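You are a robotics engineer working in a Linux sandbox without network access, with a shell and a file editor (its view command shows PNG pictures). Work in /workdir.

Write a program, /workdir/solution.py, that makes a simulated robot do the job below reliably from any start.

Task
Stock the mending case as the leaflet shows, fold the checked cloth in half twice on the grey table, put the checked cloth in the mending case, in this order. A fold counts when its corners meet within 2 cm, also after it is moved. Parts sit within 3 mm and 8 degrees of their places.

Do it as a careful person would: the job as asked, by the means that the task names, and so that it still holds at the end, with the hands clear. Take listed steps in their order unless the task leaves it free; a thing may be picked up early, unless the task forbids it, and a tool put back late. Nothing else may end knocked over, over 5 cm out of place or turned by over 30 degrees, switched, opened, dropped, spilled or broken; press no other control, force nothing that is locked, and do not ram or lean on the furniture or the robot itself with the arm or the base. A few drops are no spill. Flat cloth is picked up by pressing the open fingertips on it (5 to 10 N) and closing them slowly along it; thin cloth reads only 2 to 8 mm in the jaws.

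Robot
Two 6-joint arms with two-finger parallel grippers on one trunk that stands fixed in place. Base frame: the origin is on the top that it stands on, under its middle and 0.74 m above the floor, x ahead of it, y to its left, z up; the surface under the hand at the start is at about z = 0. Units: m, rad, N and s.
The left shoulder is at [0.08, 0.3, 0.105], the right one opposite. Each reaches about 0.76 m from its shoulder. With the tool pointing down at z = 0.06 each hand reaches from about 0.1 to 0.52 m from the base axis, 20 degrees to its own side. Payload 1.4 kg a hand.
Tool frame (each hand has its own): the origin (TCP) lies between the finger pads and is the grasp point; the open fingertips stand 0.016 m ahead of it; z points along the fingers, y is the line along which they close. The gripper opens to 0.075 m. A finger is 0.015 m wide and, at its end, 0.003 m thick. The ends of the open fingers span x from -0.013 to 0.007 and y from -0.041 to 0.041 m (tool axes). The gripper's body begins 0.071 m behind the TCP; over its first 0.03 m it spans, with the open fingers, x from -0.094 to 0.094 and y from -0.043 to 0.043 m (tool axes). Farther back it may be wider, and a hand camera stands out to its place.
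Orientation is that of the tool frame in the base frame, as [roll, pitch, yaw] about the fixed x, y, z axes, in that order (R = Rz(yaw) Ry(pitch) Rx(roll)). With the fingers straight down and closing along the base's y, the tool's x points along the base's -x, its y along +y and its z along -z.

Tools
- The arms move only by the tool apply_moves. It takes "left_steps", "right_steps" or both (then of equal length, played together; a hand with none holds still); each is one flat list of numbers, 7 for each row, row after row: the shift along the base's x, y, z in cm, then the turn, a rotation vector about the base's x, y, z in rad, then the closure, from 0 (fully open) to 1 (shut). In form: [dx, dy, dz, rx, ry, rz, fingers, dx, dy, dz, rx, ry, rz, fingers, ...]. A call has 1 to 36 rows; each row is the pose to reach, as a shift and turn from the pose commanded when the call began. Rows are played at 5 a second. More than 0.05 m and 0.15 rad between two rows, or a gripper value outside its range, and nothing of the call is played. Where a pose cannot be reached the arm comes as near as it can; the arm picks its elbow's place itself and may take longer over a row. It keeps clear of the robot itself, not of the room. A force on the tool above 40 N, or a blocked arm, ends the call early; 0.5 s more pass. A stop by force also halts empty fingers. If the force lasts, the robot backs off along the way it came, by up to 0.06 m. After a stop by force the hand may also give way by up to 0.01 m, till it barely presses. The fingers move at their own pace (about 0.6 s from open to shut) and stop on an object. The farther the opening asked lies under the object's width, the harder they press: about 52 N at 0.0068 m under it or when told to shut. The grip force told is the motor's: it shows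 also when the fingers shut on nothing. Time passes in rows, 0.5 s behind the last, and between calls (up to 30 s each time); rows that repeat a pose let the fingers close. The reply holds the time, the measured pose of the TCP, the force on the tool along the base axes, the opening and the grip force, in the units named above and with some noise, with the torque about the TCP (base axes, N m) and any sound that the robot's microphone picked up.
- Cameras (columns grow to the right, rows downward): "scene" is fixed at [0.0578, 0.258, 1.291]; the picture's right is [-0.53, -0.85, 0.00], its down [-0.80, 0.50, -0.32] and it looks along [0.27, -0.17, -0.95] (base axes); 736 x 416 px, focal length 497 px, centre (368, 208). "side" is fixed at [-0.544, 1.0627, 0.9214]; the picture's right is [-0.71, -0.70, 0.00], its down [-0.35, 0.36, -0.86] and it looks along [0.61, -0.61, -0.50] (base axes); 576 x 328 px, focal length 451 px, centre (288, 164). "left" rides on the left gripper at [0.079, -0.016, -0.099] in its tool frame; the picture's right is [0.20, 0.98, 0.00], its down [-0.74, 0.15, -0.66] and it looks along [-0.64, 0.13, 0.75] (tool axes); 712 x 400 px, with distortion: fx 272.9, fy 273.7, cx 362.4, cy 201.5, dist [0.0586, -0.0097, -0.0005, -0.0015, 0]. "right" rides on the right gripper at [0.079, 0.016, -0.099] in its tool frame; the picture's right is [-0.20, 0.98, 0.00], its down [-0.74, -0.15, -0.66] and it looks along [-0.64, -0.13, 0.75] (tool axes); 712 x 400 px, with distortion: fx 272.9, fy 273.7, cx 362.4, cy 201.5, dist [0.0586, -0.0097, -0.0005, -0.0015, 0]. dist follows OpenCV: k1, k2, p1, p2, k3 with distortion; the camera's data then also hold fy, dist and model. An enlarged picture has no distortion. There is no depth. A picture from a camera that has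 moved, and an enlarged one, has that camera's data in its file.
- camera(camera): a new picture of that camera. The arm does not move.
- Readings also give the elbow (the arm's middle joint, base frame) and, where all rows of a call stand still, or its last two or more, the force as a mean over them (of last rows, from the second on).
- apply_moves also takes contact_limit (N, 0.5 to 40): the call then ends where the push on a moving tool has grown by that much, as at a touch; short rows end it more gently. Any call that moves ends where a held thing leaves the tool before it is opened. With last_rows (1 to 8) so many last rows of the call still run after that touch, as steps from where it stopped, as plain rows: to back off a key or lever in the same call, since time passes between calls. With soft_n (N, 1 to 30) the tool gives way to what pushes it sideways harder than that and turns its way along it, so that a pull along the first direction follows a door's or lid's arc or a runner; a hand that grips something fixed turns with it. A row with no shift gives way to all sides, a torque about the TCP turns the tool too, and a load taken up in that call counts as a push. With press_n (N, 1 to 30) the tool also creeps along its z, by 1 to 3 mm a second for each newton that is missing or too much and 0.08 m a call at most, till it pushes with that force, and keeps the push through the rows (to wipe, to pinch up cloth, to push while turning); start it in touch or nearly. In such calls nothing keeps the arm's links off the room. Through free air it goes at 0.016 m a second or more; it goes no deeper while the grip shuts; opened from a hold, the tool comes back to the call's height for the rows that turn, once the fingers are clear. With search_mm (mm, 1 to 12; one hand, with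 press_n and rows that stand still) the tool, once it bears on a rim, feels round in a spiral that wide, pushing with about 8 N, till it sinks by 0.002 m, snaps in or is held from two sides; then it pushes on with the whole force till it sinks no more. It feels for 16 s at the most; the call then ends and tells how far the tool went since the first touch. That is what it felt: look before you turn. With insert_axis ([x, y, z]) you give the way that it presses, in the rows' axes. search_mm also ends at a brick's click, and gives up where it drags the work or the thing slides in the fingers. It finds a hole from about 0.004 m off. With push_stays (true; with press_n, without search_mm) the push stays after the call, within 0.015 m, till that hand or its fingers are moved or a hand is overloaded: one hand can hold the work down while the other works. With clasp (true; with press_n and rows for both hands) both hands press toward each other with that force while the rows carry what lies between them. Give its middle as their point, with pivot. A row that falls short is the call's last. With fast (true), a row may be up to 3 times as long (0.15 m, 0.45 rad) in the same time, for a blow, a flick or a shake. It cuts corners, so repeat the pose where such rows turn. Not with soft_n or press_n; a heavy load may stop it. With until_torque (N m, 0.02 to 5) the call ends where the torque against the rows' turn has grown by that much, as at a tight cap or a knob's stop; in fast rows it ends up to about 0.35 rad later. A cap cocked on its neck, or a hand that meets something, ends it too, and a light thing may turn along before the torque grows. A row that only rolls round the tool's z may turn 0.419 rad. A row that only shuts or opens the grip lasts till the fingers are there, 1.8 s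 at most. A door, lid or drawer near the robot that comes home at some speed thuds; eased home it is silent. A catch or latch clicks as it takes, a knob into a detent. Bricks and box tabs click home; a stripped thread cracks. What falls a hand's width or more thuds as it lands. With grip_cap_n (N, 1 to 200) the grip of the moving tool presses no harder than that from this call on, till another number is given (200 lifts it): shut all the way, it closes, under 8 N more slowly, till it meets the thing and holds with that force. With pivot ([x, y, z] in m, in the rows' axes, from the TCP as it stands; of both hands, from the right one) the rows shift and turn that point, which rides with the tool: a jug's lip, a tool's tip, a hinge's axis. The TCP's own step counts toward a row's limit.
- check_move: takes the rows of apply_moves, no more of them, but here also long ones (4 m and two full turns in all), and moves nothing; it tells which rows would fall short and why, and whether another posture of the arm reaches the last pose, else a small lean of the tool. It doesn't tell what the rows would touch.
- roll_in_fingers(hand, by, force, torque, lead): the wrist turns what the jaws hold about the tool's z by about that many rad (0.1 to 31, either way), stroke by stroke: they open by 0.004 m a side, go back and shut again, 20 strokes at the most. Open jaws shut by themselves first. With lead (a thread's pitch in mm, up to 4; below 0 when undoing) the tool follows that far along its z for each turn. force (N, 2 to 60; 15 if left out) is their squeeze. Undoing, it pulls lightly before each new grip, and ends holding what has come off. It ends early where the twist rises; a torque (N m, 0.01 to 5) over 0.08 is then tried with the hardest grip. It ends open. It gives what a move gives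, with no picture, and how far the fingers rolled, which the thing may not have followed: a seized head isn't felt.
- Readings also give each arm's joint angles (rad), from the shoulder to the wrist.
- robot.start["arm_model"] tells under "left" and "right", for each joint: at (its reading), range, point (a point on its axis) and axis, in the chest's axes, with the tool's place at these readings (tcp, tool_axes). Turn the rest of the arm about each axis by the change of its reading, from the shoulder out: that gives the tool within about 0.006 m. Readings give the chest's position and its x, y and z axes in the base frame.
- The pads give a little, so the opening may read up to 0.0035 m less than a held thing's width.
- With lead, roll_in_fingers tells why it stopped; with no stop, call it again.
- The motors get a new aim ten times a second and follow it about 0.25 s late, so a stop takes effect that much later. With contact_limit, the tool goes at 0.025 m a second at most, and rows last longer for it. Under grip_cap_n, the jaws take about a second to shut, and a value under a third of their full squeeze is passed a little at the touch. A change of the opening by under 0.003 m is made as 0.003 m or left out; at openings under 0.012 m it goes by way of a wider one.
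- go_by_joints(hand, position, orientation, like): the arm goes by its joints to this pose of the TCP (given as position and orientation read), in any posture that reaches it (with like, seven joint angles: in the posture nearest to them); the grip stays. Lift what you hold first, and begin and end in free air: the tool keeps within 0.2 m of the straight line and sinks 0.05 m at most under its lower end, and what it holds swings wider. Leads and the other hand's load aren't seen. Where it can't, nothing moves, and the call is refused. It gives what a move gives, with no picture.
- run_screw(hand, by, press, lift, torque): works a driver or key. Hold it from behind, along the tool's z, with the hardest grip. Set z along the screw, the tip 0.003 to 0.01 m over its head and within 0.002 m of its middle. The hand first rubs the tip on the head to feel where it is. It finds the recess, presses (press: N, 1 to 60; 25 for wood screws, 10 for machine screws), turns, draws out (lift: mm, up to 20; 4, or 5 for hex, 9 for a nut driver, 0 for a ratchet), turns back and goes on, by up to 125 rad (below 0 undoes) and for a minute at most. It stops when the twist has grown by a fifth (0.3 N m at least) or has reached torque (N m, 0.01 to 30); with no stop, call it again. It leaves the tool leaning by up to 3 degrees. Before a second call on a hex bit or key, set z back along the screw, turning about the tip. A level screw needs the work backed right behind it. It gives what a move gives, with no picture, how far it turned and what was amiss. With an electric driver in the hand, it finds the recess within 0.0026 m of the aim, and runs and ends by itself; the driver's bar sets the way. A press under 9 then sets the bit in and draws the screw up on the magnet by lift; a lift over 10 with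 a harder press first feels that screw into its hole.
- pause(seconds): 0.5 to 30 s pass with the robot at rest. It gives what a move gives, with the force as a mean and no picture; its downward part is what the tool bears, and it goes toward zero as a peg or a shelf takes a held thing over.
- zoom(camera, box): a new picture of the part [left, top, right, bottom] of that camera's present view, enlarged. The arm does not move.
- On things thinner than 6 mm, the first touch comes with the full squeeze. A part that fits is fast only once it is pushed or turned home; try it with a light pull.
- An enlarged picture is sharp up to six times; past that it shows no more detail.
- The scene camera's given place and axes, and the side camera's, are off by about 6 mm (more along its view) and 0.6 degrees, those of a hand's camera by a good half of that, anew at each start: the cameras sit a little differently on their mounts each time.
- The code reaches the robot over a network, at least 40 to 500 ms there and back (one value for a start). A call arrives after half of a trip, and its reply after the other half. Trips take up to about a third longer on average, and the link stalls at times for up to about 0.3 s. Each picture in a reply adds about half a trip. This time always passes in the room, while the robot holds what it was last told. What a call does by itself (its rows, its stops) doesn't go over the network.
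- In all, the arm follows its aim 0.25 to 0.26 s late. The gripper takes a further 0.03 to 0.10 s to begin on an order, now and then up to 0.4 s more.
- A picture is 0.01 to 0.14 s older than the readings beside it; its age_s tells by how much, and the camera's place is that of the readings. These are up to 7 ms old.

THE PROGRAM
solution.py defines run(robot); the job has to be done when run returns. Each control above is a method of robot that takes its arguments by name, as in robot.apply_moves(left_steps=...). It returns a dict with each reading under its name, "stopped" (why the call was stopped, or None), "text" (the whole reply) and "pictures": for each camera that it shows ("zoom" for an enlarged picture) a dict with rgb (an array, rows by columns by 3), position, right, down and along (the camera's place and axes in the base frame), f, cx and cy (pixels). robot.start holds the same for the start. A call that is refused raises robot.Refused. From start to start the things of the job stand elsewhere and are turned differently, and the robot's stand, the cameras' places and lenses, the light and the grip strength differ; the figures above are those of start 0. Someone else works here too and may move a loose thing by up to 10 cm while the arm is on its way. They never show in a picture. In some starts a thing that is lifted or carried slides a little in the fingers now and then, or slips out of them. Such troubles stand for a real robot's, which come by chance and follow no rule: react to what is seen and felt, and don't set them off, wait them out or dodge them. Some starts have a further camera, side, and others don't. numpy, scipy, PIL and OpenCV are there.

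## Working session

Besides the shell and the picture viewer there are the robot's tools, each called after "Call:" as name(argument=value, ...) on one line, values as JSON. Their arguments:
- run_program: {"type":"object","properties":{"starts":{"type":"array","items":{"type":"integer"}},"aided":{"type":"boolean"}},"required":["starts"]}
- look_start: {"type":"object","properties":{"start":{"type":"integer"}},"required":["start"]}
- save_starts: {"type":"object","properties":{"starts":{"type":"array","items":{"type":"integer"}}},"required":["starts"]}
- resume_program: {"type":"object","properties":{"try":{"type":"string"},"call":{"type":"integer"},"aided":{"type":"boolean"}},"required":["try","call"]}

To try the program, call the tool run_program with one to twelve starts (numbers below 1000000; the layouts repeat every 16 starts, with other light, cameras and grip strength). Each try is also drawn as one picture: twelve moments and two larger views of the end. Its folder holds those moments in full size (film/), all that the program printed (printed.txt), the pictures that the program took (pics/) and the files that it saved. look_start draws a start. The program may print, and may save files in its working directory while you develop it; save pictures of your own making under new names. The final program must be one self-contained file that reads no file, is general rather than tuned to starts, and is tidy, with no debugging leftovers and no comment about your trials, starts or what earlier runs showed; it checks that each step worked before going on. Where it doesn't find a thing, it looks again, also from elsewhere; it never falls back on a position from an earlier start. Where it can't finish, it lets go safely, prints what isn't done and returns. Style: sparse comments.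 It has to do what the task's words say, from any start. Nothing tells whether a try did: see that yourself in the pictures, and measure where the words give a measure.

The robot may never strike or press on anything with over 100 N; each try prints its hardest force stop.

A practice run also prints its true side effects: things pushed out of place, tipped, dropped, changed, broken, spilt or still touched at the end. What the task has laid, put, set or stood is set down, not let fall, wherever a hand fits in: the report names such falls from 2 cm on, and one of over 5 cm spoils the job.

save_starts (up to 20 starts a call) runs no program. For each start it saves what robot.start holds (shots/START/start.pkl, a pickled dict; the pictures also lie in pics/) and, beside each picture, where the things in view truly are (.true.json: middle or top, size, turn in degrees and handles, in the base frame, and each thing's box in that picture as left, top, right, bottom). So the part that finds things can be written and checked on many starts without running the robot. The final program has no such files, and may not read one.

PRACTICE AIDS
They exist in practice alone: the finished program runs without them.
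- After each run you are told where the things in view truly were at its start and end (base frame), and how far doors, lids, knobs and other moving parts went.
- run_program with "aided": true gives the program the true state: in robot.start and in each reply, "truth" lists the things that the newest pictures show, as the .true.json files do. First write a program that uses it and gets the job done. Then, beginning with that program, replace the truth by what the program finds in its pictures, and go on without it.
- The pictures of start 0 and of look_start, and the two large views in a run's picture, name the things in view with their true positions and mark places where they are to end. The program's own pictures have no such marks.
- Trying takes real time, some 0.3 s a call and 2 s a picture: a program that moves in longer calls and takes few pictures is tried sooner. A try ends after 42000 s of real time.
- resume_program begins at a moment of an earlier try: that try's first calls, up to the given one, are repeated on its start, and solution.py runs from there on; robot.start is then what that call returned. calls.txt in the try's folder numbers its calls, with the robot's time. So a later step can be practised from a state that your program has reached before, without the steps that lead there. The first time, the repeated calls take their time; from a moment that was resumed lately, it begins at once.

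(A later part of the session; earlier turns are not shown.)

```bash
cd /workdir && awk '$1>=112 && $1<=191' runs/184_start405/calls.txt | grep -v "apply_moves\|camera\|zoom" ; grep "^1[12][0-9] " runs/184_start405/log.txt | grep -v view | cut -c1-150 | sed -n 1,40p; grep -n "halted" src/*.py; grep -n "def goal" -B1 -A8 src/5_robot.py; grep -n "def steps" -A12 src/5_robot.py; grep -n "def settle" -A16 src/5_robot.py
```

```text
117 182.2 s check_move
121 187.4 s check_move
124 195.0 s check_move
127 200.0 s check_move
131 210.1 s check_move
135 216.4 s check_move
138 222.2 s check_move
140 227.3 s check_move
144 234.1 s check_move
146 238.6 s check_move
149 243.4 s check_move
152 247.4 s check_move
156 255.6 s check_move
160 262.1 s check_move
163 267.8 s check_move
110 170s     move r 17  [327.8  86.3  72.2] F [-1.6, -2.4, 0.0] gap 0.0 43.4
112 172s     move l 5  [332.6 327.3  32.1] F [-0.2, -0.1, 1.9] gap 0.0 43.1
112 172s     move r 5  [327.4  86.6  32.2] F [0.6, 1.5, 1.0] gap 0.0 42.7
113 175s     move l 13  [379.5 292.8  16.3] F [-4.0, -0.1, 0.9] gap 0.0 43.3
113 175s     move r 13  [247.4  94.5  18.4] F [4.6, 6.1, 5.7] gap 0.0 42.2
114 179s     move l 13  [401.5 226.5  16.5] F [-2.5, 2.3, 1.9] gap 0.0 42.9
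114 179s     move r 13  [173.4 164.5  18.6] F [1.8, 1.2, 5.4] gap 0.0 42.8
115 180s  move l 7  [401.4 224.8  39.3] F [-0.1, 0.8, -1.5] gap 0.0 42.7 right hand out of reach, approached as far as the arm can: row 4 (row 4: the 
115 180s  move r 7  [172.4 169.7  44.4] F [0.9, 2.2, 0.4] gap 0.0 42.8 right hand out of reach, approached as far as the arm can: row 4 (row 4: the ar
115 180s  TROUBLE the right arm fell short [('persist', 2541), ('fold_twice', 2428), ('fold', 2415), ('arrange', 2405), ('slide', 2396), ('carry', 134
115 180s  REFUSED go_by_joints it found no way there; nothing moved
115 180s  REFUSED go_by_joints it found no way there; nothing moved
116 182s     move l 4  [402.  224.5  40.2] F [0.9, 0.6, -0.8] gap 0.03 0.0
118 184s     move l 7  [404.1 222.4  96. ] F [0.5, 1.1, -1.4] gap 0.03 0.0
119 186s     move r 4  [171.8 169.2  44.5] F [-0.6, -3.1, -0.2] gap 0.03 0.1
120 187s  move r 7  [170.4 165.4  52.7] F [2.2, 4.9, 1.1] gap 0.03 0.0 right hand out of reach, approached as far as the arm can: row 3 (row 3: the ar
122 191s     move l 16  [311.8 580.2 272.6] F [1.0, 0.2, -1.1] gap 0.03 0.0
123 195s     move l 15  [-28.  619.8 440.5] F [0.2, 0.6, 1.5] gap 0.03 0.1
125 200s     move r 20  [ 338.1 -108.5  446.8] F [1.7, 1.7, 5.0] gap 0.03 0.1
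128 205s     move l 21  [450.3 303.9 317.4] F [0.0, 1.2, 1.8] gap 0.03 0.0
129 210s     move l 21  [  82.7 -121.3  182.8] F [0.4, -1.9, 2.7] gap 0.03 0.2
src/5_robot.py:71:        self.held, self.halted = None, False
src/5_robot.py:255:        self.aim, self.halted = self.read_pose, False
src/5_robot.py:283:            if self.halted:
src/5_robot.py:392:                    arm.aim, arm.halted = arm.read_pose, True
src/6_stock.py:352:        if norm(place(arm.goal) - place(arm.tool)) > .009 or arm.halted:
src/dev_hooks.py:101:Arm.halted = False
95-    @property
96:    def goal(self):
97-        return forward(self.root, self.true_joints(self.aim))
98-
99-    @property
100-    def gap(self):
101-        return float(self.read('finger_gap'))
102-
103-    @property
104-    def other(self):
204:    def steps(self, aims, openings):
205-        turns = rotvec(aims @ inverse(self.aim))
206-        for last, turn in zip(turns, turns[1:]):
207-            if norm(turn - last) > PI:
208-                turn -= 2 * PI * unit(turn)
209-        rows = np.c_[100 * (place(aims) - place(self.aim)), turns, np.clip(1 - openings / OPEN, 0, 1)]
210-        return {f'{self.side}_steps': rows.ravel().tolist()}
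211-
212-    def follow(self, tools, openings=None, **options):
213-        return self.rig.play({self: (tools, openings)}, **options)
214-
215-    def glide(self, end, step=.015, **options):
216-        return self.follow(line(self.goal, end, step) + [end], **options)
229:    def settle(self, end, step=.015):
230-        way = line(self.goal, end, step)
231-        self.quiver(way + [end] * 8, np.r_[np.zeros(len(way)), np.linspace(1.9, .5, 8)])
232-
233-    def pressing(self, tool, force, push=0 * Z):
234-        """The pose to command so that the soft joints press the fingertips down with this force, and push them aside."""
235-        joints = backward(self.root, tool)
236-        levers = (tip(forward(self.root, joints + 1e-4 * np.eye(6))) - tip(tool)) / 1e-4
237-        return forward(self.root, joints + levers @ (push - force * Z) / STIFFNESS)
238-
239-    def leaning(self, tools):
240-        """The poses, smoothly leant outward about the fingertips where they are out of reach."""
241-        leans, rows = np.arange(0, 1.2, .03), np.arange(len(tools))
242-        axes = np.cross(self.outward(tip(np.array(tools))), Z)
243-        needed = np.array([leans[self.reaches(swung(tool, np.outer(leans, axis)), .04).argmax()]
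244-                           for tool, axis in zip(tools, axes)])
245-        needed = (needed - .05 * abs(rows[:, None] - rows)).max(1)
```

```bash
cd /workdir && for d in runs/1[78][0-9]_start*; do grep -h "out of reach" $d/log.txt 2>/dev/null | awk -v d=$d '{print d, $0}' | sed 's/runs\///; s/F \[.*gap/gap/; s/hand out of reach, approached as far as the arm can//' | awk '!s[$2]++' | cut -c1-230; done | head -40; sed -n 274,300p src/5_robot.py
```

```text
173_start157 184 298s  move l 13  [429.2 189.4 328. ] gap 0.0026 11.7 left : row 7 (row 7: the arm would meet the other arm; short by 0.003 m and 0.017 rad)
173_start157 185 301s  move l 14  [427.1 200.9 233.1] gap 0.0026 11.5 left : row 8 (row 8: the arm would meet the other arm; short by 0.012 m and 0.0 rad)
173_start93 59 94s  move l 24  [391.1 194.7 295.5] gap 0.0021 51.8 left : row 9 (row 9: the arm would meet the other arm; short by 0.004 m and 0.017 rad)
176_start407 536 852s  move l 6  [406.6  18.7  30.7] gap 0.0 38.9 right : row 2 (row 2: the arm would meet the other arm; short by 0.005 m and 0.0 rad)
177_start503 523 844s  move l 6  [410.5  20.9  21.9] gap 0.0 37.5 left : row 2 (row 2: the arm would meet the other arm; short by 0.012 m and 0.0 rad)
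180_start403 188 277s  move l 6  [405.1  23.2  54.5] gap 0.0 40.2 right : row 5 (row 5: the arm would meet the other arm; short by 0.008 m and 0.0 rad)
181_start400 243 432s  move l 9  [239.1 283.5 117.4] gap 0.0661 0.0 left : row 8 (row 8: joint 4 at its end (1 is at the shoulder); short by 0.003 m and 0.0 rad)
181_start403 107 162s  move l 6  [405.4  25.   56.2] gap 0.0 27.9 right : row 5 (row 5: the arm would meet the other arm; short by 0.004 m and 0.0 rad)
181_start406 254 429s  move l 9  [242.9 293.5 117.6] gap 0.0657 0.1 left : row 8 (row 8: joint 4 at its end (1 is at the shoulder); short by 0.005 m and 0.017 rad)
183_start403 123 194s  move l 7  [404.1  -4.8  52.1] gap 0.0 40.8 right : row 6 (row 6: the arm would meet the other arm; short by 0.007 m and 0.0 rad)
183_start410 112 165s  move l 6  [421.5  86.9  40.4] gap 0.0 37.1 right : row 3 (row 3: the arm would meet the other arm; short by 0.012 m and 0.0 rad)
184_start0 120 231s  move l 7  [399.6 222.4  58.7] gap 0.0 40.7 right : row 6 (row 6: the arm would meet the other arm; short by 0.005 m and 0.0 rad)
184_start403 107 162s  move l 6  [404.   11.7  21.3] gap 0.0 40.9 right : row 1 (row 1: the arm would meet the other arm; short by 0.011 m and 0.0 rad)
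184_start405 115 180s  move l 7  [401.4 224.8  39.3] gap 0.0 42.7 right : row 4 (row 4: the arm would meet the other arm; short by 0.003 m and 0.0 rad)
184_start405 120 187s  move r 7  [170.4 165.4  52.7] gap 0.03 0.0 right : row 3 (row 3: the arm would meet the other arm; short by 0.009 m and 0.017 rad)
184_start405 191 301s  move l 14  [381.6 249.3 119.5] gap 0.0028 6.3 right : row 3 (row 3: the arm can't take that pose from this posture; short by 0.012 m and 0.035 rad)
184_start406 115 198s  move l 7  [400.2 224.2  48.2] gap 0.0 43.3 right : row 5 (row 5: the arm would meet the other arm; short by 0.009 m and 0.0 rad)
184_start415 121 220s  move l 7  [398.5 223.3  49.4] gap 0.0 39.5 right : row 5 (row 5: the arm would meet the other arm; short by 0.009 m and 0.0 rad) head pan, tilt: [0.138, 1.066]
184_start415 239 423s  move l 9  [213.3 287.6 125.1] gap 0.0661 0.2 left : row 8 (row 8: joint 4 at its end (1 is at the shoulder); short by 0.004 m and 0.0 rad) head pan, tilt: [0.138, 1.066]
        return (across < .45) & (down > .06) & (down < .38 + across)

    def effort(self, tools):
        return abs(backward(self.root, tools) - self.joints) @ [1, 1, .7, .5, .5, .3]

    def gets_to(self, tool):
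        try:
            self.travel(tool)
        except Trouble:
            if self.halted:
                if self.held:
                    raise
                self.retake_aim()
            return False
        return True

    def go_to_any(self, tools):
        if not any(map(self.gets_to, tools[:8])):
            raise Trouble(f'the {self.side} arm cannot get there')

    def stand_aside(self, points, postures=RESTS):
        """Leave the scene camera's sight of the points, and the room above them."""
        joints = np.array([[swing, *posture, 0, 0] for swing in span(1.8, .15) for posture in postures])
        tools = np.concatenate([[self.tool], forward(self.root, joints)])
        tools = tools[self.clearance(tools, held=self.held) > .03]
        eyes = place(self.rig.scene.frame), points.mean(0) + 9 * Z
        hidden = [sum(screened(points, eye, centres, radii + spare).mean() for eye, spare in zip(eyes, (.015, .08)))
```

```bash
cd /workdir && grep -n "def " src/7_cloth.py | sed -n '/look_closer/,$p'; sed -n "$(grep -n 'def look_closer' src/7_cloth.py | cut -d: -f1),+125p" src/7_cloth.py | sed -n '12,130p'; grep -n "def travel" -A14 src/5_robot.py; grep -n "retake_aim" src/*.py
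```

```text
442:    def look_closer(self, points):
455:    def slides(self, goal, turn):
473:    def plan_slides(self, goal, turn):
475:        def room_round(points):
478:        def ways_for(arm, points, turns):
485:        def apart(ways):
505:    def slide(self, goal, turn):
531:    def arrange(self, goal, yaw, play=.016):
539:    def fold(self, kind):
554:    def fold_twice(self):
565:    def pinch_peak(self, arm):
594:    def watch_case(self):
597:    def tow(self, peak, stop, height):
612:    def draw_in(self):
629:    def overhang(self):
635:    def stow(self):
655:    def recover(self):
669:    def persist(self, step):
        return []

    def slides(self, goal, turn):
        """Fingertip spots, drift and turn of slides toward the goal, best first. An open cloth needs both hands."""
        rig, sheet, middle = self.rig, self.sheet, place(self.sheet.frame)
        long = sheet.size > .75 * CLOTH
        across = Y if long.all() else sheet.frame[:3, long.argmax()] * np.sign(sheet.frame[1, long.argmax()])
        choices = []
        for part, detour in product(turn * np.array([1, .75, .5, 0]), np.outer([0, .014, .04], abs(turn) * (X + .6 * Y))):
            drift = rot(-part / 2 * Z) @ (goal + detour - middle) / np.sinc(part / 2 / PI)
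            left_over = .12 * abs(turn - part) + .5 * norm(detour)
            if long.any():
                lead = .06 * unit(drift)[0] * long.all()
                choices += [(left_over + abs(ahead - lead) / 2, dict(zip(rig.arms, middle + ahead * X + np.outer([.12, -.12], across))),
                             drift, part) for ahead in span(.06 if long.all() else .03, .03)]
            if not long.all():
                choices += [(left_over + misfit + .01 * norm(spot - place(arm.root)), {arm: spot}, fitting, part)
                            for misfit, spot, fitting in sheet.tows(drift, part) for arm in rig.arms]
        return [choice[1:] for choice in sorted(choices, key=lambda choice: choice[0])]

    def plan_slides(self, goal, turn):
        """The cloth's motions and the hands' ways for the slides that there is room for."""
        def room_round(points):
            return np.minimum(self.room.distance(points), body_distance(points)).min()

        def ways_for(arm, points, turns):
            for twist in (0, .5, -.5, 1, -1):
                yaws = heading(arm.outward(points.mean(0))) + turns - turns.mean() + twist
                way = np.array(arm.leaning(at_tip(points, hand_down(yaws))))
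                if arm.clearance(shifted(way, (.01 + points[0, 2]) * Z), 0, alone=True).min() > .012:
                    yield way

        def apart(ways):
            joints = [backward(arm.root, way) for arm, way in zip(self.rig.arms, ways)]
            return min(self.rig.left.apart(*joints).min(), .04) if ways[1:] else .04

        area, offered = self.sheet.points(-.008) + .012 * Z, []
        for spots, drift, part in self.slides(goal, turn):
            if offered.count(set(spots)) == (2 if self.sheet.folds() else 5):
                continue
            motions = self.sheet.arc(drift, part)
            tracks = {arm: self.room.grounded(apply(motions, [spot])[:, 0]) for arm, spot in spots.items()}
            if any(abs(norm(flat(track - place(arm.root))) - .39).max() > .2 for arm, track in tracks.items()):
                continue
            if room_round(apply(motions, area)) < min(room_round(area) - .005, .005):
                continue
            ways = max(product(*(ways_for(arm, track, heading(motions[:, :3, 0])) for arm, track in tracks.items())),
                       key=apart, default=None)
            if ways and apart(ways) > .02:
                offered.append(set(spots))
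                yield motions, dict(zip(spots, ways))

    def slide(self, goal, turn):
        """Slide the cloth along an arc under the fingertips."""
        rig = self.rig
        for motions, ways in self.plan_slides(goal, turn):
            with suppress(Trouble):
                for arm in rig.arms:
                    if arm not in ways:
                        arm.stand_aside(apply(motions[::4], self.sheet.points(.05)).reshape(-1, 3))
                for arm, way in ways.items():
                    arm.set_opening(0)
                    arm.travel(arm.raised(way[0], .05))
                if rig.allows({arm: [*way, arm.raised(way[-1], .06)] for arm, way in ways.items()}):
                    break
        else:
            raise Trouble('there is no room to slide the cloth')
        rig.carry({arm: [shifted(way[0], .01 * Z)] for arm, way in ways.items()})
        try:
            rig.play({arm: ([arm.pressing(tool, min(2 * row, 3)) for row, tool in enumerate(way)], None)
                      for arm, way in ways.items()})
        finally:
            distances = sum(norm(flat(tip(way[:-3]) - tip(arm.tool))) for arm, way in ways.items())
            self.sheet.frame = motions[distances.argmin()] @ self.sheet.frame
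        rig.carry({arm: [shifted(way[-1], .05 * Z)] for arm, way in ways.items()})
        dev('slide', goal, turn, *[arm.side for arm in ways], *[tip(w[[0, -1]])[:, :2].round(2).ravel() for w in ways.values()], 'expect', self.sheet)  #D
        self.survey()

    def arrange(self, goal, yaw, play=.016):
        for attempt in range(7):
            turn = rotvec(pose(goal, rot(yaw * Z)) @ inverse(self.sheet.frame))[2]
            if max(.13 * abs(turn), norm(place(self.sheet.frame) - goal)) < play + .003 * attempt:
                return
            self.slide(goal, turn)
        raise Trouble('the cloth does not slide')

    def fold(self, kind):
        if kind is FirstFold:
            self.sheet = self.sheet.facing(X)
            self.arrange(self.beside + [.3, .16, 0], 0)
        else:
            # Where the case is near, the strip lies aslant, so that the right hand reaches it and lands clear of the case.
            slant = np.clip(4 * self.beside[1] + .2, 0, .22)
            self.arrange(np.array([.28 - .18 * slant, min(self.beside[1] + .14, .135), 0]), slant - PI / 2)
        fold = kind(self.rig, self.sheet)
        if not fold.within_reach():
            raise Trouble('the cloth is out of reach')
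        dev('splays', *fold.splays.values()); save_state(self, self.rig, f'ready{kind.LAYERS}')  #D
        self.sheet = fold.make(self.beside)
        self.survey()

    def fold_twice(self):
        folds = self.survey().folds()
        while folds != 2:
            if folds is None:
                raise Trouble('the cloth does not lie flat and square')
            self.fold((FirstFold, SecondFold)[folds])
            if self.sheet.folds() != folds + 1:
                raise Trouble('a fold did not come out right')
            save_state(self, self.rig, f'fold{folds + 1}')  #D
            folds += 1

    def pinch_peak(self, arm):
        """Take hold of the corner where both folds meet. Returns its frame, with x along the diagonal."""
        peak = min(self.sheet.corners(), key=lambda corner: norm(place(corner) - self.peak)) @ pose(0 * Z, rot(PI / 4 * Z))
189:    def travel(self, end, margin=.014):
190-        """Go to a pose through free air."""
191-        start = self.tool
192-        at_ends = self.clearance([start, end], held=self.held)
193-        at_ends = np.maximum(at_ends * (at_ends > -1), [-.06, -.01]) - .002
194-        for stops in self.ways(start, end):
195-            if (self.clearance(stops[1:], held=self.held) < min(0, *at_ends)).any():
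196-                continue
197-            way = self.sweep(stops)
198-            gone = np.r_[0, np.cumsum(norm(np.diff(place(way), axis=0)))]
199-            needed = np.minimum(margin, np.minimum(at_ends[0] + .15 * gone, at_ends[1] + .15 * (gone[-1] - gone)))
200-            if (self.clearance(way, held=self.held) >= needed)[gone > .004].all() and self.rig.allows({self: paced(way)}):
201-                return self.follow(paced(way))
202-        raise Trouble(f'the {self.side} arm has no free way')
203-
src/5_robot.py:253:    def retake_aim(self):
src/5_robot.py:286:                self.retake_aim()
src/6_stock.py:321:            arm.retake_aim()
src/6_stock.py:353:            arm.retake_aim()
src/7_cloth.py:658:            arm.retake_aim()
src/dev_hooks.py:49:        if norm(place(a.aim) - place(a.read_pose)) > .012: a.retake_aim()
```

```bash
cd /workdir && cp -r src old/src_v19 && cat > e.py <<'EOF'
from ed import *
sub('5_robot.py', """                return self.follow(paced(way))
        raise Trouble(f'the {self.side} arm has no free way')""", """                self.follow(paced(way))
                if self.halted:
                    self.retake_aim()
                    self.glide(end)
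                return
        raise Trouble(f'the {self.side} arm has no free way')""")
sub('5_robot.py', """        self.aim, self.halted = self.read_pose, False
        with suppress(Trouble):
            self.rig.call('go_by_joints', hand=self.side, position=self.read('position').tolist(),
                          orientation=self.read('orientation').tolist(), like=self.read('joint angles').tolist())
""", """        self.aim = self.read_pose
        with suppress(Trouble):
            self.rig.call('go_by_joints', hand=self.side, position=self.read('position').tolist(),
                          orientation=self.read('orientation').tolist(), like=self.read('joint angles').tolist())
            self.halted = False
""")
sub('5_robot.py', """                arm.aim, arm.opening = aims[some[-1]], openings[some[-1]]
                if reply['stopped']""", """                arm.aim, arm.opening, arm.halted = aims[some[-1]], openings[some[-1]], arm.halted or short
                if reply['stopped']""")
EOF
python3 e.py; grep -n "travel(" src/*.py | grep -v "def travel" | grep "=" | head; grep -n "def raised" -A10 src/5_robot.py; grep -n "def allows" -A16 src/5_robot.py; grep -n "def apart" -A12 src/5_robot.py; sed -n 312,326p src/6_stock.py; sed -n 348,358p src/6_stock.py; cat t115.py; grep -c "REFUSED go_by" runs/17[67]_start*/log.txt | grep -v ":0"
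```

```text
173:    def raised(self, tool, height):
174-        """A reachable pose above the tool, leaning out or drawn in where it has to be."""
175-        outward = self.outward(place(tool))
176-        choices = np.array([nudged(tool, np.r_[height * Z - pull * outward, lean * np.cross(outward, Z)])
177-                            for pull in (0, .02, .05, .1) for lean in (0, .15, .3, .5, .8)])
178-        return next(iter(choices[self.reaches(choices, .03)]), tool)
179-
180-    def ways(self, start, end):
181-        yield [start, end]
182-        for height in (.05, .07, .09, .11, .13, .16, .2):
183-            yield [start, *(self.raised(tool, max(height - tool[2, 3], 0)) for tool in (start, end)), end]
367:    def allows(self, ways):
368-        """Whether the robot's own check passes the hands' lists of poses."""
369-        steps = {}
370-        for arm, tools in ways.items():
371-            tools = np.array(tools)[np.unique(np.linspace(0, len(tools) - 1, 30).astype(int))]
372-            steps.update(arm.steps(arm.aim_for(tools), np.full(len(tools), arm.opening)))
373-        text = self.call('check_move', **steps)['text']
374-        dev('check', text[:200], level=2 if 'fall short' in text else 3)  #D
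375-        return 'fall short' not in text
376-
377-    def play(self, plans, **options):
378-        """Play poses and openings, given for each arm that moves."""
379-        ways = {arm: np.array([arm.goal, *tools]) for arm, (tools, _) in plans.items()}
380-        splits = 1 + np.max([strides(way, .045, .14) for way in ways.values()], 0).astype(int)
381-        rows, count = {}, splits.sum()
382-        for arm, (_, openings) in plans.items():
383-            tools = [tool for ends in zip(ways[arm], ways[arm][1:], splits) for tool in line(*ends[:2], 1, PI, ends[2])]
136:    def apart(self, joints, other_joints):
137-        (mine, radii), (theirs, _) = self.bulk(joints), self.other.bulk(other_joints)
138-        return (norm(mine[..., None, :] - theirs[..., None, :, :]) - radii - radii[:, None]).min((-1, -2))
139-
140-    def clearance(self, tools, gap=None, held=None, without=None, alone=False):
141-        """The least room round the arm at each tool pose; -1 where it is out of reach."""
142-        joints = backward(self.root, np.array(tools))
143-        reached = in_range(joints - self.offsets)
144-        room = np.full(len(joints), -1.)
145-        if not reached.any():
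146-            return room
147-        frames = links(self.root, joints[reached])
148-        hand = np.vstack([finger_balls(max(self.gap, self.opening) if gap is None else gap),
        return seen.merit > .4 and norm(seen.foot - seat) < .0017 and seen.axis[2] > np.cos(.1)

    def release(self):
        arm, part = self.arm, self.arm.held.moved(self.arm.tool)
        arm.held, part.known = None, True
        self.room.parts.append(part)
        arm.set_opening(part.shape.width + .01, 3)
        arm.withdraw()
        if norm(place(arm.goal) - place(arm.tool)) > .009:
            arm.retake_aim()
        return part

    def set_aside(self):
        """Stand the held part, as upright as the hand can, on a free spot within easy reach."""
        arm, room = self.arm, self.room
    def recover(self):
        """Get the hand free and empty after a step that did not work."""
        arm = self.arm
        self.rig.call('pause', seconds=.5)
        if norm(place(arm.goal) - place(arm.tool)) > .009 or arm.halted:
            arm.retake_aim()
        if arm.held is not None and self.holding():
            arm.glide(arm.raised(arm.goal, .03), .008)
            with suppress(Trouble):
                self.check_hold()
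            self.set_aside()
from devlib import *
import re
exec(open('src/dev_hooks.py').read().split('def load_state')[1].join(['def load_state','']).split('\ndef ')[0])
class Done(Exception): pass
def save_state(*a): raise Done
for r in sorted(glob.glob('runs/*/state_fold1.pkl')):
    if not re.search(sys.argv[1],r): continue
    f=load_state(open(r,'rb').read()); out=[]; t=time.time(); dev=lambda *a:out.append(str(np.round(a[1:],2)))
    def slide(goal,turn):
        m,w=next(f.plan_slides(goal,turn)); f.sheet.frame=m[-1]@f.sheet.frame; out.append(''.join(a.side[0]+str(tip(x[[0,-1]])[:,:2].round(2).ravel()) for a,x in w.items())+' '+' '.join(repr(f.sheet).replace('[',' ').replace(']',' ').split()[1:4]))
    f.slide=slide
    try: f.fold(SecondFold)
    except Done: pass
    except Exception as e: out.append(repr(e))
    print(r[5:-16],' | '.join(out),'%.1fs'%(time.time()-t))
```

```bash
cd /workdir && cat > t130.py <<'EOF'
from devlib import *
import re
exec(open('src/dev_hooks.py').read().split('def load_state')[1].join(['def load_state','']).split('\ndef ')[0])
class Done(Exception): pass
def save_state(*a): raise Done
for r in sorted(glob.glob('runs/*/state_fold1.pkl')):
    if not re.search(sys.argv[1],r): continue
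    f=load_state(open(r,'rb').read()); out=[]; t=time.time(); dev=lambda *a:None
    def slide(goal,turn):
        m,w=next(f.plan_slides(goal,turn)); f.sheet.frame=m[-1]@f.sheet.frame
        if len(w)==2:
            ap=lambda ws:f.rig.left.apart(*[backward(a.root,np.array(x)) for a,x in ws.items()]).min()*1000
            out.append(''.join(a.side[0]+str(tip(x[-1])[:2].round(2)) for a,x in w.items())+' way %.0f start %.0f end %.0f lifted %s'%(ap(w),ap({a:x[:1] for a,x in w.items()}),ap({a:x[-1:] for a,x in w.items()}),[round(ap({a:a.leaning([shifted(x[-1],h*Z)]) for a,x in w.items()})) for h in (.02,.035,.05)]))
        else: out.append('one')
    f.slide=slide
    try: f.fold(SecondFold)
    except Done: pass
    except Exception as e: out.append(repr(e))
    bad='would meet' in open(r.replace('state_fold1.pkl','log.txt')).read()
    print(r[5:-16],'BAD' if bad else '   ',' | '.join(out))
EOF
python3 t130.py 184_
```

```text
splays 0.6 0.55
184_start0 BAD l[0.41 0.19]r[0.17 0.14] way 22 start 79 end 22 lifted [14, 7, 6] | one | NameError("name 'save_state' is not defined")
splays 0.6 0.55
184_start109     l[0.4  0.06]r[0.16 0.06] way 41 start 97 end 41 lifted [33, 26, 21] | NameError("name 'save_state' is not defined")
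splays 0.6 0.55
184_start13     l[0.4  0.05]r[0.16 0.05] way 44 start 97 end 44 lifted [35, 28, 22] | NameError("name 'save_state' is not defined")
splays 0.6 0.55
184_start401     l[0.4  0.06]r[0.16 0.06] way 47 start 95 end 47 lifted [39, 33, 28] | NameError("name 'save_state' is not defined")
splays 0.6 0.55
184_start403 BAD l[0.4  0.01]r[0.16 0.01] way 25 start 67 end 25 lifted [21, 20, 18] | NameError("name 'save_state' is not defined")
splays 0.6 0.55
184_start404     l[0.4 0. ]r[0.16 0.  ] way 50 start 93 end 50 lifted [45, 37, 27] | NameError("name 'save_state' is not defined")
splays 0.6 0.55
184_start405 BAD l[0.4  0.22]r[0.17 0.17] way 24 start 75 end 24 lifted [16, 14, 8] | l[0.36 0.16]r[0.12 0.11] way 33 start 33 end 36 lifted [35, 32, 29] | NameError("name 'save_state' is not defined")
splays 0.6 0.55
184_start406 BAD l[0.41 0.19]r[0.18 0.14] way 20 start 80 end 20 lifted [13, 5, 5] | one | NameError("name 'save_state' is not defined")
splays 0.6 0.55
184_start410 BAD l[0.4  0.09]r[0.16 0.09] way 41 start 97 end 41 lifted [31, 24, 18] | NameError("name 'save_state' is not defined")
splays 0.6 0.55
184_start414 BAD l[0.41 0.19]r[0.17 0.14] way 29 start 58 end 30 lifted [27, 26, 25] | one | NameError("name 'save_state' is not defined")
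splays 0.6 0.59
184_start415 BAD l[0.41 0.19]r[0.17 0.14] way 20 start 80 end 20 lifted [14, 6, 5] | l[0.36 0.16]r[0.12 0.11] way 34 start 34 end 34 lifted [34, 34, 31] | NameError("name 'save_state' is not defined")
splays 0.6 0.55
184_start45     l[0.4  0.06]r[0.16 0.06] way 41 start 69 end 45 lifted [37, 29, 19] | NameError("name 'save_state' is not defined")
```

```bash
cd /workdir && cat > e.py <<'EOF'
from ed import *
sub('7_cloth.py', """        rig.carry({arm: [shifted(way[-1], .05 * Z)] for arm, way in ways.items()})
""", """        between = np.mean([place(arm.root) for arm in ways], 0)
        rig.carry({arm: [shifted(way[-1], lift) for lift in (.014 * Z, .05 * Z + .13 * (place(arm.root) - between))]
                   for arm, way in ways.items()})
""")
sub('7_cloth.py', "    ASIDE = 0\n", "")
sub('7_cloth.py', " + self.ASIDE * Y", "")
sub('7_cloth.py', "middle = held + (.28 - held[0]) / self.onward[0] * self.onward", "middle = held + (.28 + .1 * min(self.onward[1], 0) - held[0]) / self.onward[0] * self.onward")
sub('7_cloth.py', "np.clip(width + .0165, .1645, .175)", "np.clip(width + .0165, .1645, .17)")
sub('7_cloth.py', "TILT, LANDING = .35, -.02\n", "TILT, LANDING = .35, -.022\n")
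EOF
python3 e.py; ./lg 177_start505 | awk '$1>=380 && $1<=430' | cut -c1-200 | grep -v TIGHT | head -70; grep -n "def holds" -A26 src/6_stock.py; grep -n "def approach" -A30 src/6_stock.py
```

```text
385 622s sighted brown[134.8 -512.7 0. ][0. 0. 1.]0.84 brown[134.7 -513.1 1. ][0. 0. 1.]0.92
388 629s sighted brown[134.7 -513.1 1. ][0. 0. 1.]0.84 brown[135.3 -513.2 1.5][0. 0.01 1. ]0.94
388 629s grasp miss [0.1105 -0.4037 0.6627]
391 634s held brown[1.6 -0.7 29.3][-0.09 -0. -1. ]0.91
394 640s move r 16 [222.9 -448.4 89.3] F [0.0, -0.8, 0.2] gap 0.0 24.5 stopped in row 10 (right hand): the held thing left the tool; the commanded pose is now the measured one
394 640s TROUBLE brown Stopped('stopped in row 10 (right hand): the held thing left the tool; the commanded pose is now the measured one') [('insert', 1726), ('go_to_any', 1232), ('gets_to', 1222)]
396 643s LOST brown[224.2 -449. 0. ][0. 0. 1.]1.00
399 647s NOTE case moved 0.4455
403 656s noted grey[194.4 -469.1 0. ][0. 0. 1.]0.79
403 656s noted brown[533.1 -265.1 17.6][0.07 1. 0.05]0.59
403 656s noted brown[341.3 -264.4 17.6][-0.02 1. 0.06]0.54
403 656s noted brown[259.9 -371.2 23.6][0.11 -0.99 0.07]0.54
406 678s inspected brown[533.1 -265.1 17.6][0.07 1. 0.05]-0.41 [brown[497.7 -219.6 9.1][-0.72 0.05 0.69]0.55, grey[511. -202.7 12.2][-0.03 -0.97 0.26]0.19, grey[517.5 -225.7 16.3][-0.67 -0.6 0.44]0.15
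406 678s TROUBLE brown Trouble('it cannot be reached') [('pick', 1645), ('approach', 1629)]
410 696s NOTE case moved 0.4412
410 696s TROUBLE brown Trouble('it cannot be reached') [('pick', 1645), ('approach', 1629)]
412 706s NOTE case moved 0.4321
412 706s TROUBLE brown Trouble('it cannot be reached') [('pick', 1645), ('approach', 1629)]
414 718s NOTE case moved 0.4558
414 718s TROUBLE brown Trouble('it cannot be reached') [('pick', 1645), ('approach', 1629)]
416 729s NOTE case moved 0.4359
416 729s TROUBLE brown Trouble('it cannot be reached') [('pick', 1645), ('approach', 1629)]
418 740s NOTE case moved 0.4452
418 740s TROUBLE brown Trouble('it cannot be reached') [('pick', 1645), ('approach', 1629)]
420 752s NOTE case moved 0.4438
420 752s TROUBLE brown Trouble('it cannot be reached') [('pick', 1645), ('approach', 1629)]
422 763s NOTE case moved 0.4414
422 763s TROUBLE brown Trouble('it cannot be reached') [('pick', 1645), ('approach', 1629)]
424 774s NOTE case moved 0.4365
424 774s TROUBLE brown Trouble('it cannot be reached') [('pick', 1645), ('approach', 1629)]
425 784s STATE stocked
430 792s cloth sheet [332. 36.] 0.44 [346. 342.] 0.92 | 105,118,2 256,-179,1 555,-34,1 404,264,1 | max 0 0.002 1.0
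127:    def holds(self, part, leans, spare, without=None):
128-        """Tool poses that hold a part, with their leans and costs, the cheapest first."""
129-        arm, outward = self.arm, heading(self.arm.outward(part.foot))
130-        point = part.foot + (part.shape.reach + TIP - PINCH[2]) * Z if part.upright else part.middle + .003 * Z
131-        turns = span(2 if part.upright else 3.1, .1)
132-        turns, leans = grid(turns[abs(hand_down(outward + turns)[:, :, 1] @ part.axis) < .45], leans).T
133-        matrices = hand_down(outward + turns, leans)
134-        tools = pose(point - matrices @ PINCH, matrices)
135-        room = np.min([arm.clearance(each, part.shape.width + spare, without=without)
136-                       for each in (tools, backed(tools, .025), backed(tools, .05), shifted(tools, .04 * Z))]
137-                      + [arm.clearance(tools, part.shape.width + closing, without=without) for closing in (0, spare / 2)], 0)
138-        strain = np.nan_to_num(np.maximum(-.62 - backward(arm.root, tools)[:, 2], 0))
139-        costs = 2 * abs(leans - .1) + .4 * abs(turns) + .02 / np.clip(room, 1e-4, .012) + 20 * strain
140-        if part is without:
141-            costs += 3 * ~self.room.in_sight(part, place(tools @ arm.mount))
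142-        if not part.upright:
143-            axes = np.array([part.righted(-matrix[:, 2]).axis @ matrix for matrix in matrices])
144-            costs += 40 * abs(standing_lean(axes) - .15) + 30 * abs(axes[:, 1])
145-        order = [i for i in np.argsort(costs) if room[i] > .001]
146-        return tools[order], leans[order], costs[order]
147-
148-    def grasps(self, part):
149-        """Grasps and their openings, first those in which the part can go straight to its seat."""
150-        for all_leans in (np.arange(-.5, .81, .1), np.arange(-.55, 1, .025)):
151-            _, leans, costs = self.holds(Part(part.name, self.seat(part.name)), all_leans, .008, part)
152-            seat_costs = dict(zip(leans[::-1], costs[::-1]))
153-            options = [(cost + seat_costs.get(lean, 50) + .02 / spare + self.failures * self.rig.random.uniform(0, 4), tool, spare)
158:    def approach(self, part):
159-        """Bring the open hand behind a grasp that the robot's own check passes, and return that grasp."""
160-        arm, refused = self.arm, []
161-        for grasp, opening in self.grasps(part):
162-            if len(refused) < 10 and all(norm(rotvec(grasp @ inverse(other))) > .12 for other in refused):
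163-                dev('grasp', backward(self.arm.root, grasp), 'lean', np.arccos(min(1, -grasp[2, 2])), opening)  #D
164-                arm.set_opening(opening)
165-                if arm.gets_to(backed(grasp, .05)) and self.rig.allows({arm: line(arm.goal, shifted(grasp, -.003 * Z), .01)}):
166-                    return grasp
167-                refused.append(grasp)
168-        raise Trouble('it cannot be reached')
169-
170-    def sight(self, part, level, reach):
171-        """Find the part anew with the hand camera and return its shift; it is struck off if it has gone."""
172-        view = self.arm.look(around(part, reach + .006))
173-        fitted = refound(view, part, level, reach)
174-        dev('sighted', part, fitted)  #D
175-        if fitted.merit < .35:
176-            self.room.parts.remove(part)
177-            self.lose(part)
178-            raise Trouble('it is no longer where it was')
179-        shift, part.foot, part.axis = fitted.middle - part.middle, fitted.foot, fitted.axis
180-        return shift
181-
182-    def pick(self, part):
183-        arm = self.arm
184-        grasp, level = self.approach(part), part.foot[2]
185-        self.note(arm.look(), .28)
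186-        grasp = shifted(grasp, self.sight(part, level, .016))
187-        if arm.clearance([grasp], without=part)[0] < -.004:
188-            raise Trouble('something is in the way')
```

```bash
cd /workdir && sed -n 14,126p src/6_stock.py; sed -n 358,408p src/6_stock.py; ./lg 177_start505 "STATE|noted gr|noted br" | cut -c1-120
```

```text
def standing_lean(axes):
    """The lean of the hand at which a held part with this axis stands upright."""
    return np.arctan2(-axes[..., 0], -axes[..., 2])


class Stocker:
    """Finds the parts and sets them into the case with the right hand."""

    def __init__(self, rig):
        self.rig, self.room, self.arm = rig, rig.room, rig.right
        self.spots = self.room.free_spots(.003)
        self.unseen = np.ones(len(self.spots))
        self.searches = self.failures = 0
        self.fallen = None

    def known(self, name):
        return next((part for part in self.room.parts if part.known and part.name == name), None)

    def detect(self, view, spots):
        """Parts that stand near the spots, and the fallen one however it lies."""
        view = view.reduced(2500 / np.median(view.scale(spots)))
        parts = [part for name in ORDER for part in find_standing(view, name, spots)]
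        if self.fallen and not self.known(self.fallen.name):
            parts += find_fallen(view, self.fallen.name, spots)
        for part in parts:
            sunk = self.room.grounded(part.middle)[2] + part.shape.resting_height(part.axis) - part.middle[2]
            part.foot = part.foot + (view.eye - part.middle) * sunk.clip(0) / (view.eye - part.middle)[2]
            if part.name in THREADS:
                part.name = thread_of(view, part)
                part.shape = SHAPES[part.name]
        return distinct(parts)

    def note(self, view, within=np.inf):
        """Add what is new in the view to the room."""
        near = (norm(self.spots - view.eye) < within) & view.shows(view.project(self.spots + .02 * Z))
        self.unseen[near] = .1 * self.unseen[near] if within < np.inf else np.minimum(self.unseen[near], .28)
        if not self.fallen or self.known(self.fallen.name):
            near &= self.spots[:, 2] == 0
        for part in self.detect(view, self.spots[near]) if near.any() else ():
            doubtful = part.name in THREADS or any(old.name == part.name for old in self.room.parts)
            if part.merit > .38 and not any(old.distance(part.middle) < .006 or doubtful and old.hides(part.middle[None], view.eye)
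                                            for old in self.room.parts):
                self.room.parts.append(part)
                dev('noted', part)  #D

    def search(self):
        """Look where least has been seen, in turn with the scene camera and with the hand."""
        arm, case = self.arm, self.room.case
        centre, radius = (self.fallen.foot, .1 + .03 * self.searches) if self.fallen else (apply(case, PARTS_MIDDLE), PARTS_SPREAD)
        interest = (self.unseen + .01) * np.exp(-norm((self.spots - centre) / radius) ** 4)
        sample = self.rig.random.choice(self.spots, 300, p=interest / interest.sum())
        if self.searches % (3 if self.fallen else 5) == 0:
            arm.stand_aside(sample)
            for spot in [centre] if self.fallen and not self.searches else apply(case, grid([-.08, .25], [-.16], [0])):
                self.note(self.rig.look(spot + grid([-.19, .19], [-.22, .22], [0])))
        else:
            tools = np.concatenate([arm.viewpoints(spot, (.24, .34), 25, .03) for spot in sample[:30]])
            tools = tools[tools[:, 2, 3] > .11]
            covered = arm.sees(tools, sample) & (norm(sample - place(tools @ arm.mount)[:, None]) < .4)
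            arm.go_to_any(tools[np.argsort(-covered.sum(1))])
            self.note(arm.look(sample if self.fallen else None), .5)
        self.searches += 1

    def face(self, part):
        """Go where the hand camera has a close and slanting view of the part."""
        arm = self.arm
        tools = arm.viewpoints(part.middle, (.19, .3), 600)
        tools = tools[tools[:, 2, 3] > .1]
        eyes = place(tools @ arm.mount)
        steepness = np.maximum(unit(eyes - part.middle)[:, 2] - .8, 0)
        arm.go_to_any(tools[np.argsort(arm.effort(tools) + 40 * steepness - 6 * self.room.in_sight(part, eyes))])

    def inspect(self, part):
        """Name a part from near by, or strike it off. One that cannot be faced loses merit."""
        part.merit -= 1
        self.face(part)
        self.room.parts.remove(part)
        view, nearby = self.arm.look(around(part, .025)), grid(span(.018, .003), span(.018, .003), [0])
        found = self.detect(view, self.room.grounded(part.middle + nearby))
        if found and not found[0].upright:
            found = distinct(found + self.detect(view, self.room.grounded(found[0].middle + nearby)))
        dev('inspected', part, found)  #D
        sure = [new for new in found if new.merit > (.42 if new is found[0] else .55) and (new.upright or new is found[0])]
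        for new in sure[::-1]:
            for old in self.room.parts:
                old.known &= old.name != new.name
            self.room.parts[:] = [old for old in self.room.parts if norm(old.middle - new.middle) > .017
                                  and (old.upright or old.known or old.merit > new.merit - .1)] + [new]
            new.known = True

    def find(self, name):
        def likelihood(part):
            return part.merit + (part.name == name) + 2 * (part.name in THREADS and name in THREADS or part.name == name)

        last_search = min(self.searches + 9, 24)
        for _ in range(40):
            if self.known(name):
                return self.known(name)
            wanted = 2 if self.searches < last_search - 6 else 0
            doubtful = [part for part in self.room.parts if not part.known and likelihood(part) > wanted]
            if doubtful:
                self.inspect(max(doubtful, key=likelihood))
            elif self.searches < last_search:
                self.search()
            else:
                break
        self.fallen = self.fallen or Part(name, apply(self.room.case, PARTS_MIDDLE))
        raise Trouble('it was not found')

    def seat(self, name, mouth=False):
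        x, y, top, bottom = SEATS[name]
        return apply(self.room.case, [x, y, top if mouth else bottom])

            self.set_aside()
            return
        if arm.held is not None:
            self.fallen, arm.held = Part(arm.held.name, self.room.grounded(tip(arm.tool))), None
            self.lose(self.fallen)
        if arm.tool[2, 3] < .07:
            arm.set_opening(min(arm.gap + .012, OPEN))
            arm.withdraw()

    def lose(self, part):
        dev('LOST', part)  #D
        self.unseen[norm(self.spots - part.foot) < .13], self.searches = 1, 0

    def fell_home(self):
        """Whether the fallen part has dropped into its seat."""
        part = Part(self.fallen.name, self.seat(self.fallen.name))
        if norm(self.fallen.foot - part.foot) > .05:
            return False
        self.face(part)
        if not self.sits(part, self.room.case):
            return False
        self.room.parts[:] = [old for old in self.room.parts if norm(old.middle - part.middle) > .017] + [part]
        part.known = True
        return True

    def stock(self, name):
        """Set a part in its place. Returns the fault if that cannot be done."""
        save_state(self, self.rig, name[:4].strip())  #D
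        self.fallen, self.searches = None, 0
        for self.failures in range(10):
            try:
                if self.failures:
                    self.recover()
                    self.rig.stand_aside(self.room.case_area())
                    follow_case(self.rig)
                if not (self.fallen and self.fell_home()):
                    self.pick(self.find(name))
                    self.insert()
                return None
            except SETBACKS as trouble:
                reason = trouble
                dev('TROUBLE', name, repr(reason), [(x.name, x.lineno) for x in traceback.extract_tb(trouble.__traceback__)][1:4])  #D
        with suppress(*SETBACKS):
            self.recover()
        return f'set the {name}{" spool" * (name in THREADS)} in its place ({reason})'

    def stock_all(self):
        """Stock the case in the leaflet's order. Returns what could not be done."""
        while len(self.room.parts) < len(ORDER) and self.searches < 8:
            self.search()
        return [fault for fault in map(self.stock, ORDER) if fault]
84 142s noted brown[415.8 -608.9 0. ][0. 0. 1.]0.85
84 142s noted grey[134.8 -508.7 0. ][0. 0. 1.]0.79
84 142s noted grey[182.6 -490.3 0. ][0. 0. 1.]0.73
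84 142s noted grey[447.5 -673.6 0. ][0. 0. 1.]0.70
84 142s noted brown[361.4 -559.5 0. ][0. 0. 1.]0.61
85 142s STATE pin
122 202s STATE tape
158 260s STATE thim
196 319s STATE need
232 376s STATE teal
277 445s STATE oran
310 500s STATE pink
346 559s STATE grey
379 612s STATE brow
403 656s noted grey[194.4 -469.1 0. ][0. 0. 1.]0.79
403 656s noted brown[533.1 -265.1 17.6][0.07 1. 0.05]0.59
403 656s noted brown[341.3 -264.4 17.6][-0.02 1. 0.06]0.54
403 656s noted brown[259.9 -371.2 23.6][0.11 -0.99 0.07]0.54
425 784s STATE stocked
460 851s STATE ready1
519 961s STATE fold1
535 997s STATE ready2
618 1136s STATE fold2
632 1170s STATE slid
```

```bash
cd /workdir && cat > e.py <<'EOF'
from ed import *
sub('6_stock.py', """            return part.merit + (part.name == name) + 2 * (part.name in THREADS and name in THREADS or part.name == name)
""", """            alike = part.name == name or part.name in THREADS and name in THREADS
            return part.merit + alike * (3 if part.name == name or self.known(part.name) else 2)
""")
sub('6_stock.py', """                refused.append(grasp)
        raise Trouble('it cannot be reached')""", """                refused.append(grasp)
        part.known, part.merit = False, -1
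        raise Trouble('it cannot be reached')""")
EOF
python3 e.py; cat x/full.py; cat x/var.py; python3 build.py x/full.py && timeout 500 python3 -u mock.py 6 | grep -v TIGHT | tail -8
```

```text
T.update(now=1)
VAR={n:dict(look=1,stow=1) for n in range(600)}
2686 linesTraceback (most recent call last):
  File "/workdir/mock.py", line 38, in <module>
    G['run'](Robot()); print('==',n); os.system("grep -v '^[0-9]* [0-9]*s    ' log.txt | grep -E 'TIGHT|CRASH|slide|END|TROUBLE' | cut -c1-210")
    ~~~~~~~~^^^^^^^^^
  File "solution.py", line 2560, in run
    rig = Rig(robot)
  File "solution.py", line 1292, in __init__
    self.scene = Camera(self, 'scene')
                 ~~~~~~^^^^^^^^^^^^^^^
  File "solution.py", line 980, in __init__
    picture = rig.call('camera', camera=name)['pictures'][name]
              ~~~~~~~~~~~~~~~~~~~~~~~~~~~~~~~^^^^^^^^^^^^
KeyError: 'pictures'
```

```bash
cd /workdir && grep -n "press_n\|contact_limit\|soft_n\|search_mm" src/*.py | cut -c1-200; cat src/8_run.py; sed -n "$(grep -n 'def pinch_peak' src/7_cloth.py | cut -d: -f1),\$p" src/7_cloth.py | grep -v "#D$"
```

```text
# ----------------------------------------------------------------- the job

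def run(robot):
    rig = Rig(robot)
    ahead, faults = ['stock the case', 'fold the cloth twice', 'put the cloth in the case'], []
    try:
        learn_room(rig)
        faults += Stocker(rig).stock_all()
        ahead.pop(0)
        folder = Folder(rig)
        save_state(folder, rig, 'stocked')  #D
        for step in (folder.fold_twice, folder.stow):
            folder.persist(step)
            ahead.pop(0)
        if folder.sheet.folds(.025, .85) != 2:
            faults.append('the corners of the folded cloth may not meet within 2 cm')
    except SETBACKS as trouble:
        faults.append(f'{", ".join(ahead)} ({trouble})')
    dev('END', faults)  #D
    print('Not done: ' + '; '.join(faults) if faults else 'Done.')
    def pinch_peak(self, arm):
        """Take hold of the corner where both folds meet. Returns its frame, with x along the diagonal."""
        peak = min(self.sheet.corners(), key=lambda corner: norm(place(corner) - self.peak)) @ pose(0 * Z, rot(PI / 4 * Z))
        peak[:3, 3], opening = self.room.grounded(place(peak)), .053 + .004 * self.failures
        leans = np.arange(0, .9, .02)
        tools = astride(peak, leans, .045, .025, opening)
        lean = leans[(arm.reaches(tools, .08) + np.minimum(arm.clearance(tools, opening), .015)).argmax()]
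        arm.set_opening(opening)
        arm.travel(*arm.leaning([astride(peak, lean, .045, .05, opening)]))
        spots = grid(np.arange(-.02, .06, .001), span(.03, .001), [.003])
        covered = spots[cloth_evidence([arm.look()], apply(peak, spots)) > 0, 0]
        if len(covered) < 100 or covered[12] < -.015:
            raise Trouble('the folded cloth is not where it was seen')
        self.depth = depth = covered[12] + opening - .021
        arm.settle(astride(peak, lean, depth, .025, opening))
        arm.follow([arm.pressing(astride(peak, lean, depth, height, opening), share * PEAK_FORCE)
                    for height, share in ((.014, 0), (.008, 0), (.004, .3), (.004, .7), (.004, 1), (.004, 1))])
        squeeze(self.rig, {arm: lambda gap: arm.pressing(
            astride(peak, lean, depth + min(opening - gap, .01), .004, gap), PEAK_FORCE)}, opening, 0, 25)
        with suppress(Stopped):
            self.rig.carry({arm: [shifted(arm.tool, height * Z) for height in (0, .035)]})
        if arm.gap < .7 * LAYER:
            raise Trouble('the fingers did not catch the folded cloth')
        return peak

    def watch_case(self):
        follow_case(self.rig, [self.sheet.points(.02) + WALL_TOP * Z])

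    def tow(self, peak, stop, height):
        """Tow the cloth by its peak to the stop, unless that lies behind. Returns the peak's new frame."""
        if unit(flat(stop - place(peak))) @ peak[:3, 0] > .5 or norm(stop - place(peak)) < .005:
            return peak
        way = []
        for spot in np.linspace(flat(place(peak)) + stop * Z, stop, int(norm(stop - place(peak)) / .011) + 2)[1:]:
            peak = pose(spot, rot(heading(apply(peak, .15 * X) - spot) * Z))
            way.append(peak @ at_tip([self.depth - .007, 0, height], hand_down(-PI / 2)))
        try:
            self.rig.carry({self.rig.right: way})
        finally:
            self.peak = tip(self.rig.right.tool)
        self.sheet.frame = peak @ pose(CLOTH / 8 ** .5 * X, rot(-PI / 4 * Z))
        return peak

    def draw_in(self):
        """Tow the cloth over the side wall of the case, and swing it round so that it ends square to the tray."""
        rig, arm = self.rig, self.rig.right
        rig.left.stand_aside(grid(np.linspace(.1, .55, 8), np.linspace(-.4, .2, 12), [0]))
        peak = self.pinch_peak(arm)
        for stop in TOW_PATH + TOW_PATH[-1:]:
            before = self.tray
            self.watch_case()
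            pushes_wall = place(inverse(before) @ self.tray)[0] < -.012
            peak = self.tow(peak, apply(self.tray, [*stop, 0]), .083 if pushes_wall else .043)
        laid = shifted(arm.goal, apply(self.tray, [.002, .012, .013]) - flat(place(self.tray)) - tip(arm.goal) * Z)
        rig.carry({arm: [laid if arm.clearance([laid], .03)[0] > 0 else shifted(laid, .018 * Z)]})
        arm.follow([shifted(arm.goal, gap / 4 * Z) for gap in (.012, .02, .03)], [.012, .02, .03])
        arm.withdraw()

    def overhang(self):
        self.watch_case()
        square = Sheet(inverse(self.tray) @ self.sheet.frame, [CLOTH / 2] * 2)
        return abs(square.points()[:, :2]).max() - (CASE_SIDE - WALL)

    def stow(self):
        if self.failures:
            self.survey()
        if self.peak is None:
            self.rig.stand_aside(self.room.case_area())
            self.watch_case()
            self.arrange(flat(apply(self.tray, [.275, .02, 0])), heading(-self.tray[:3, 0]), .025)
            self.peak = apply(self.sheet.frame, CLOTH / 4 * (X + Y))
        if self.overhang() > .09:
            self.draw_in()
            self.survey()
        for _ in range(4):
            if self.overhang() < .004:
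                return
            askew = heading((inverse(self.tray) @ self.sheet.frame)[:3, 0])
            self.slide(flat(place(self.tray)), PI / 4 - (askew + PI / 4) % (PI / 2))
        if self.overhang() > .01:
            raise Trouble('the cloth does not lie inside the case')

    def recover(self):
        """Lower what the hands hold, open them and lift them clear."""
        for arm in self.rig.arms:
            arm.retake_aim()
        holding = [arm for arm in self.rig.arms if arm.opening < .002 and arm.gap > .7 * LAYER]
        if holding:
            with suppress(*SETBACKS):
                self.rig.carry({arm: [shifted(arm.goal, min(.02 - tip(arm.goal)[2], 0) * Z)] for arm in holding})
        for arm in self.rig.arms:
            if arm in holding or tip(arm.tool)[2] < .04:
                with suppress(*SETBACKS):
                    arm.set_opening(max(arm.gap, .03))
                    arm.withdraw()

    def persist(self, step):
        for self.failures in range(5):
            try:
                return step()
            except SETBACKS as trouble:
                reason = trouble
                self.recover()
        raise reason
```

```bash
cd /workdir && python3 bx.py x/var.py x/c20.py && timeout 560 python3 -u mock.py 6 | grep -v TIGHT | tail -8; python3 build.py x/full.py; python3 -c "import ast;ast.parse(open('solution.py').read())"
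```

```text
2719 lines
145 331s  slide [0.415  0.1332 0.    ] -1.5817 left [0.31 0.18 0.49 0.21] expect sheet [447. 161.] -1.52 [166. 166.] 1.00
154 349s  slide [0.415  0.1332 0.    ] -0.0608 left [0.42 0.13 0.38 0.1 ] expect sheet [422. 139.] -1.57 [166. 166.] 1.00
161 364s  TROUBLE the folded cloth is not where it was seen [('persist', 2549), ('stow', 2522), ('draw_in', 2493), ('pinch_peak', 2454)]
176 389s  TROUBLE the folded cloth is not where it was seen [('persist', 2549), ('stow', 2522), ('draw_in', 2493), ('pinch_peak', 2454)]
187 407s  TROUBLE the folded cloth is not where it was seen [('persist', 2549), ('stow', 2522), ('draw_in', 2493), ('pinch_peak', 2454)]
198 424s  TROUBLE the folded cloth is not where it was seen [('persist', 2549), ('stow', 2522), ('draw_in', 2493), ('pinch_peak', 2454)]
209 441s  TROUBLE the folded cloth is not where it was seen [('persist', 2549), ('stow', 2522), ('draw_in', 2493), ('pinch_peak', 2454)]
211 441s  CRASH Trouble('the folded cloth is not where it was seen') [('run', 2718), ('persist', 2554), ('persist', 2549), ('stow', 2522), ('draw_in', 2493), ('pinch_peak', 2454)]
2686 lines
```

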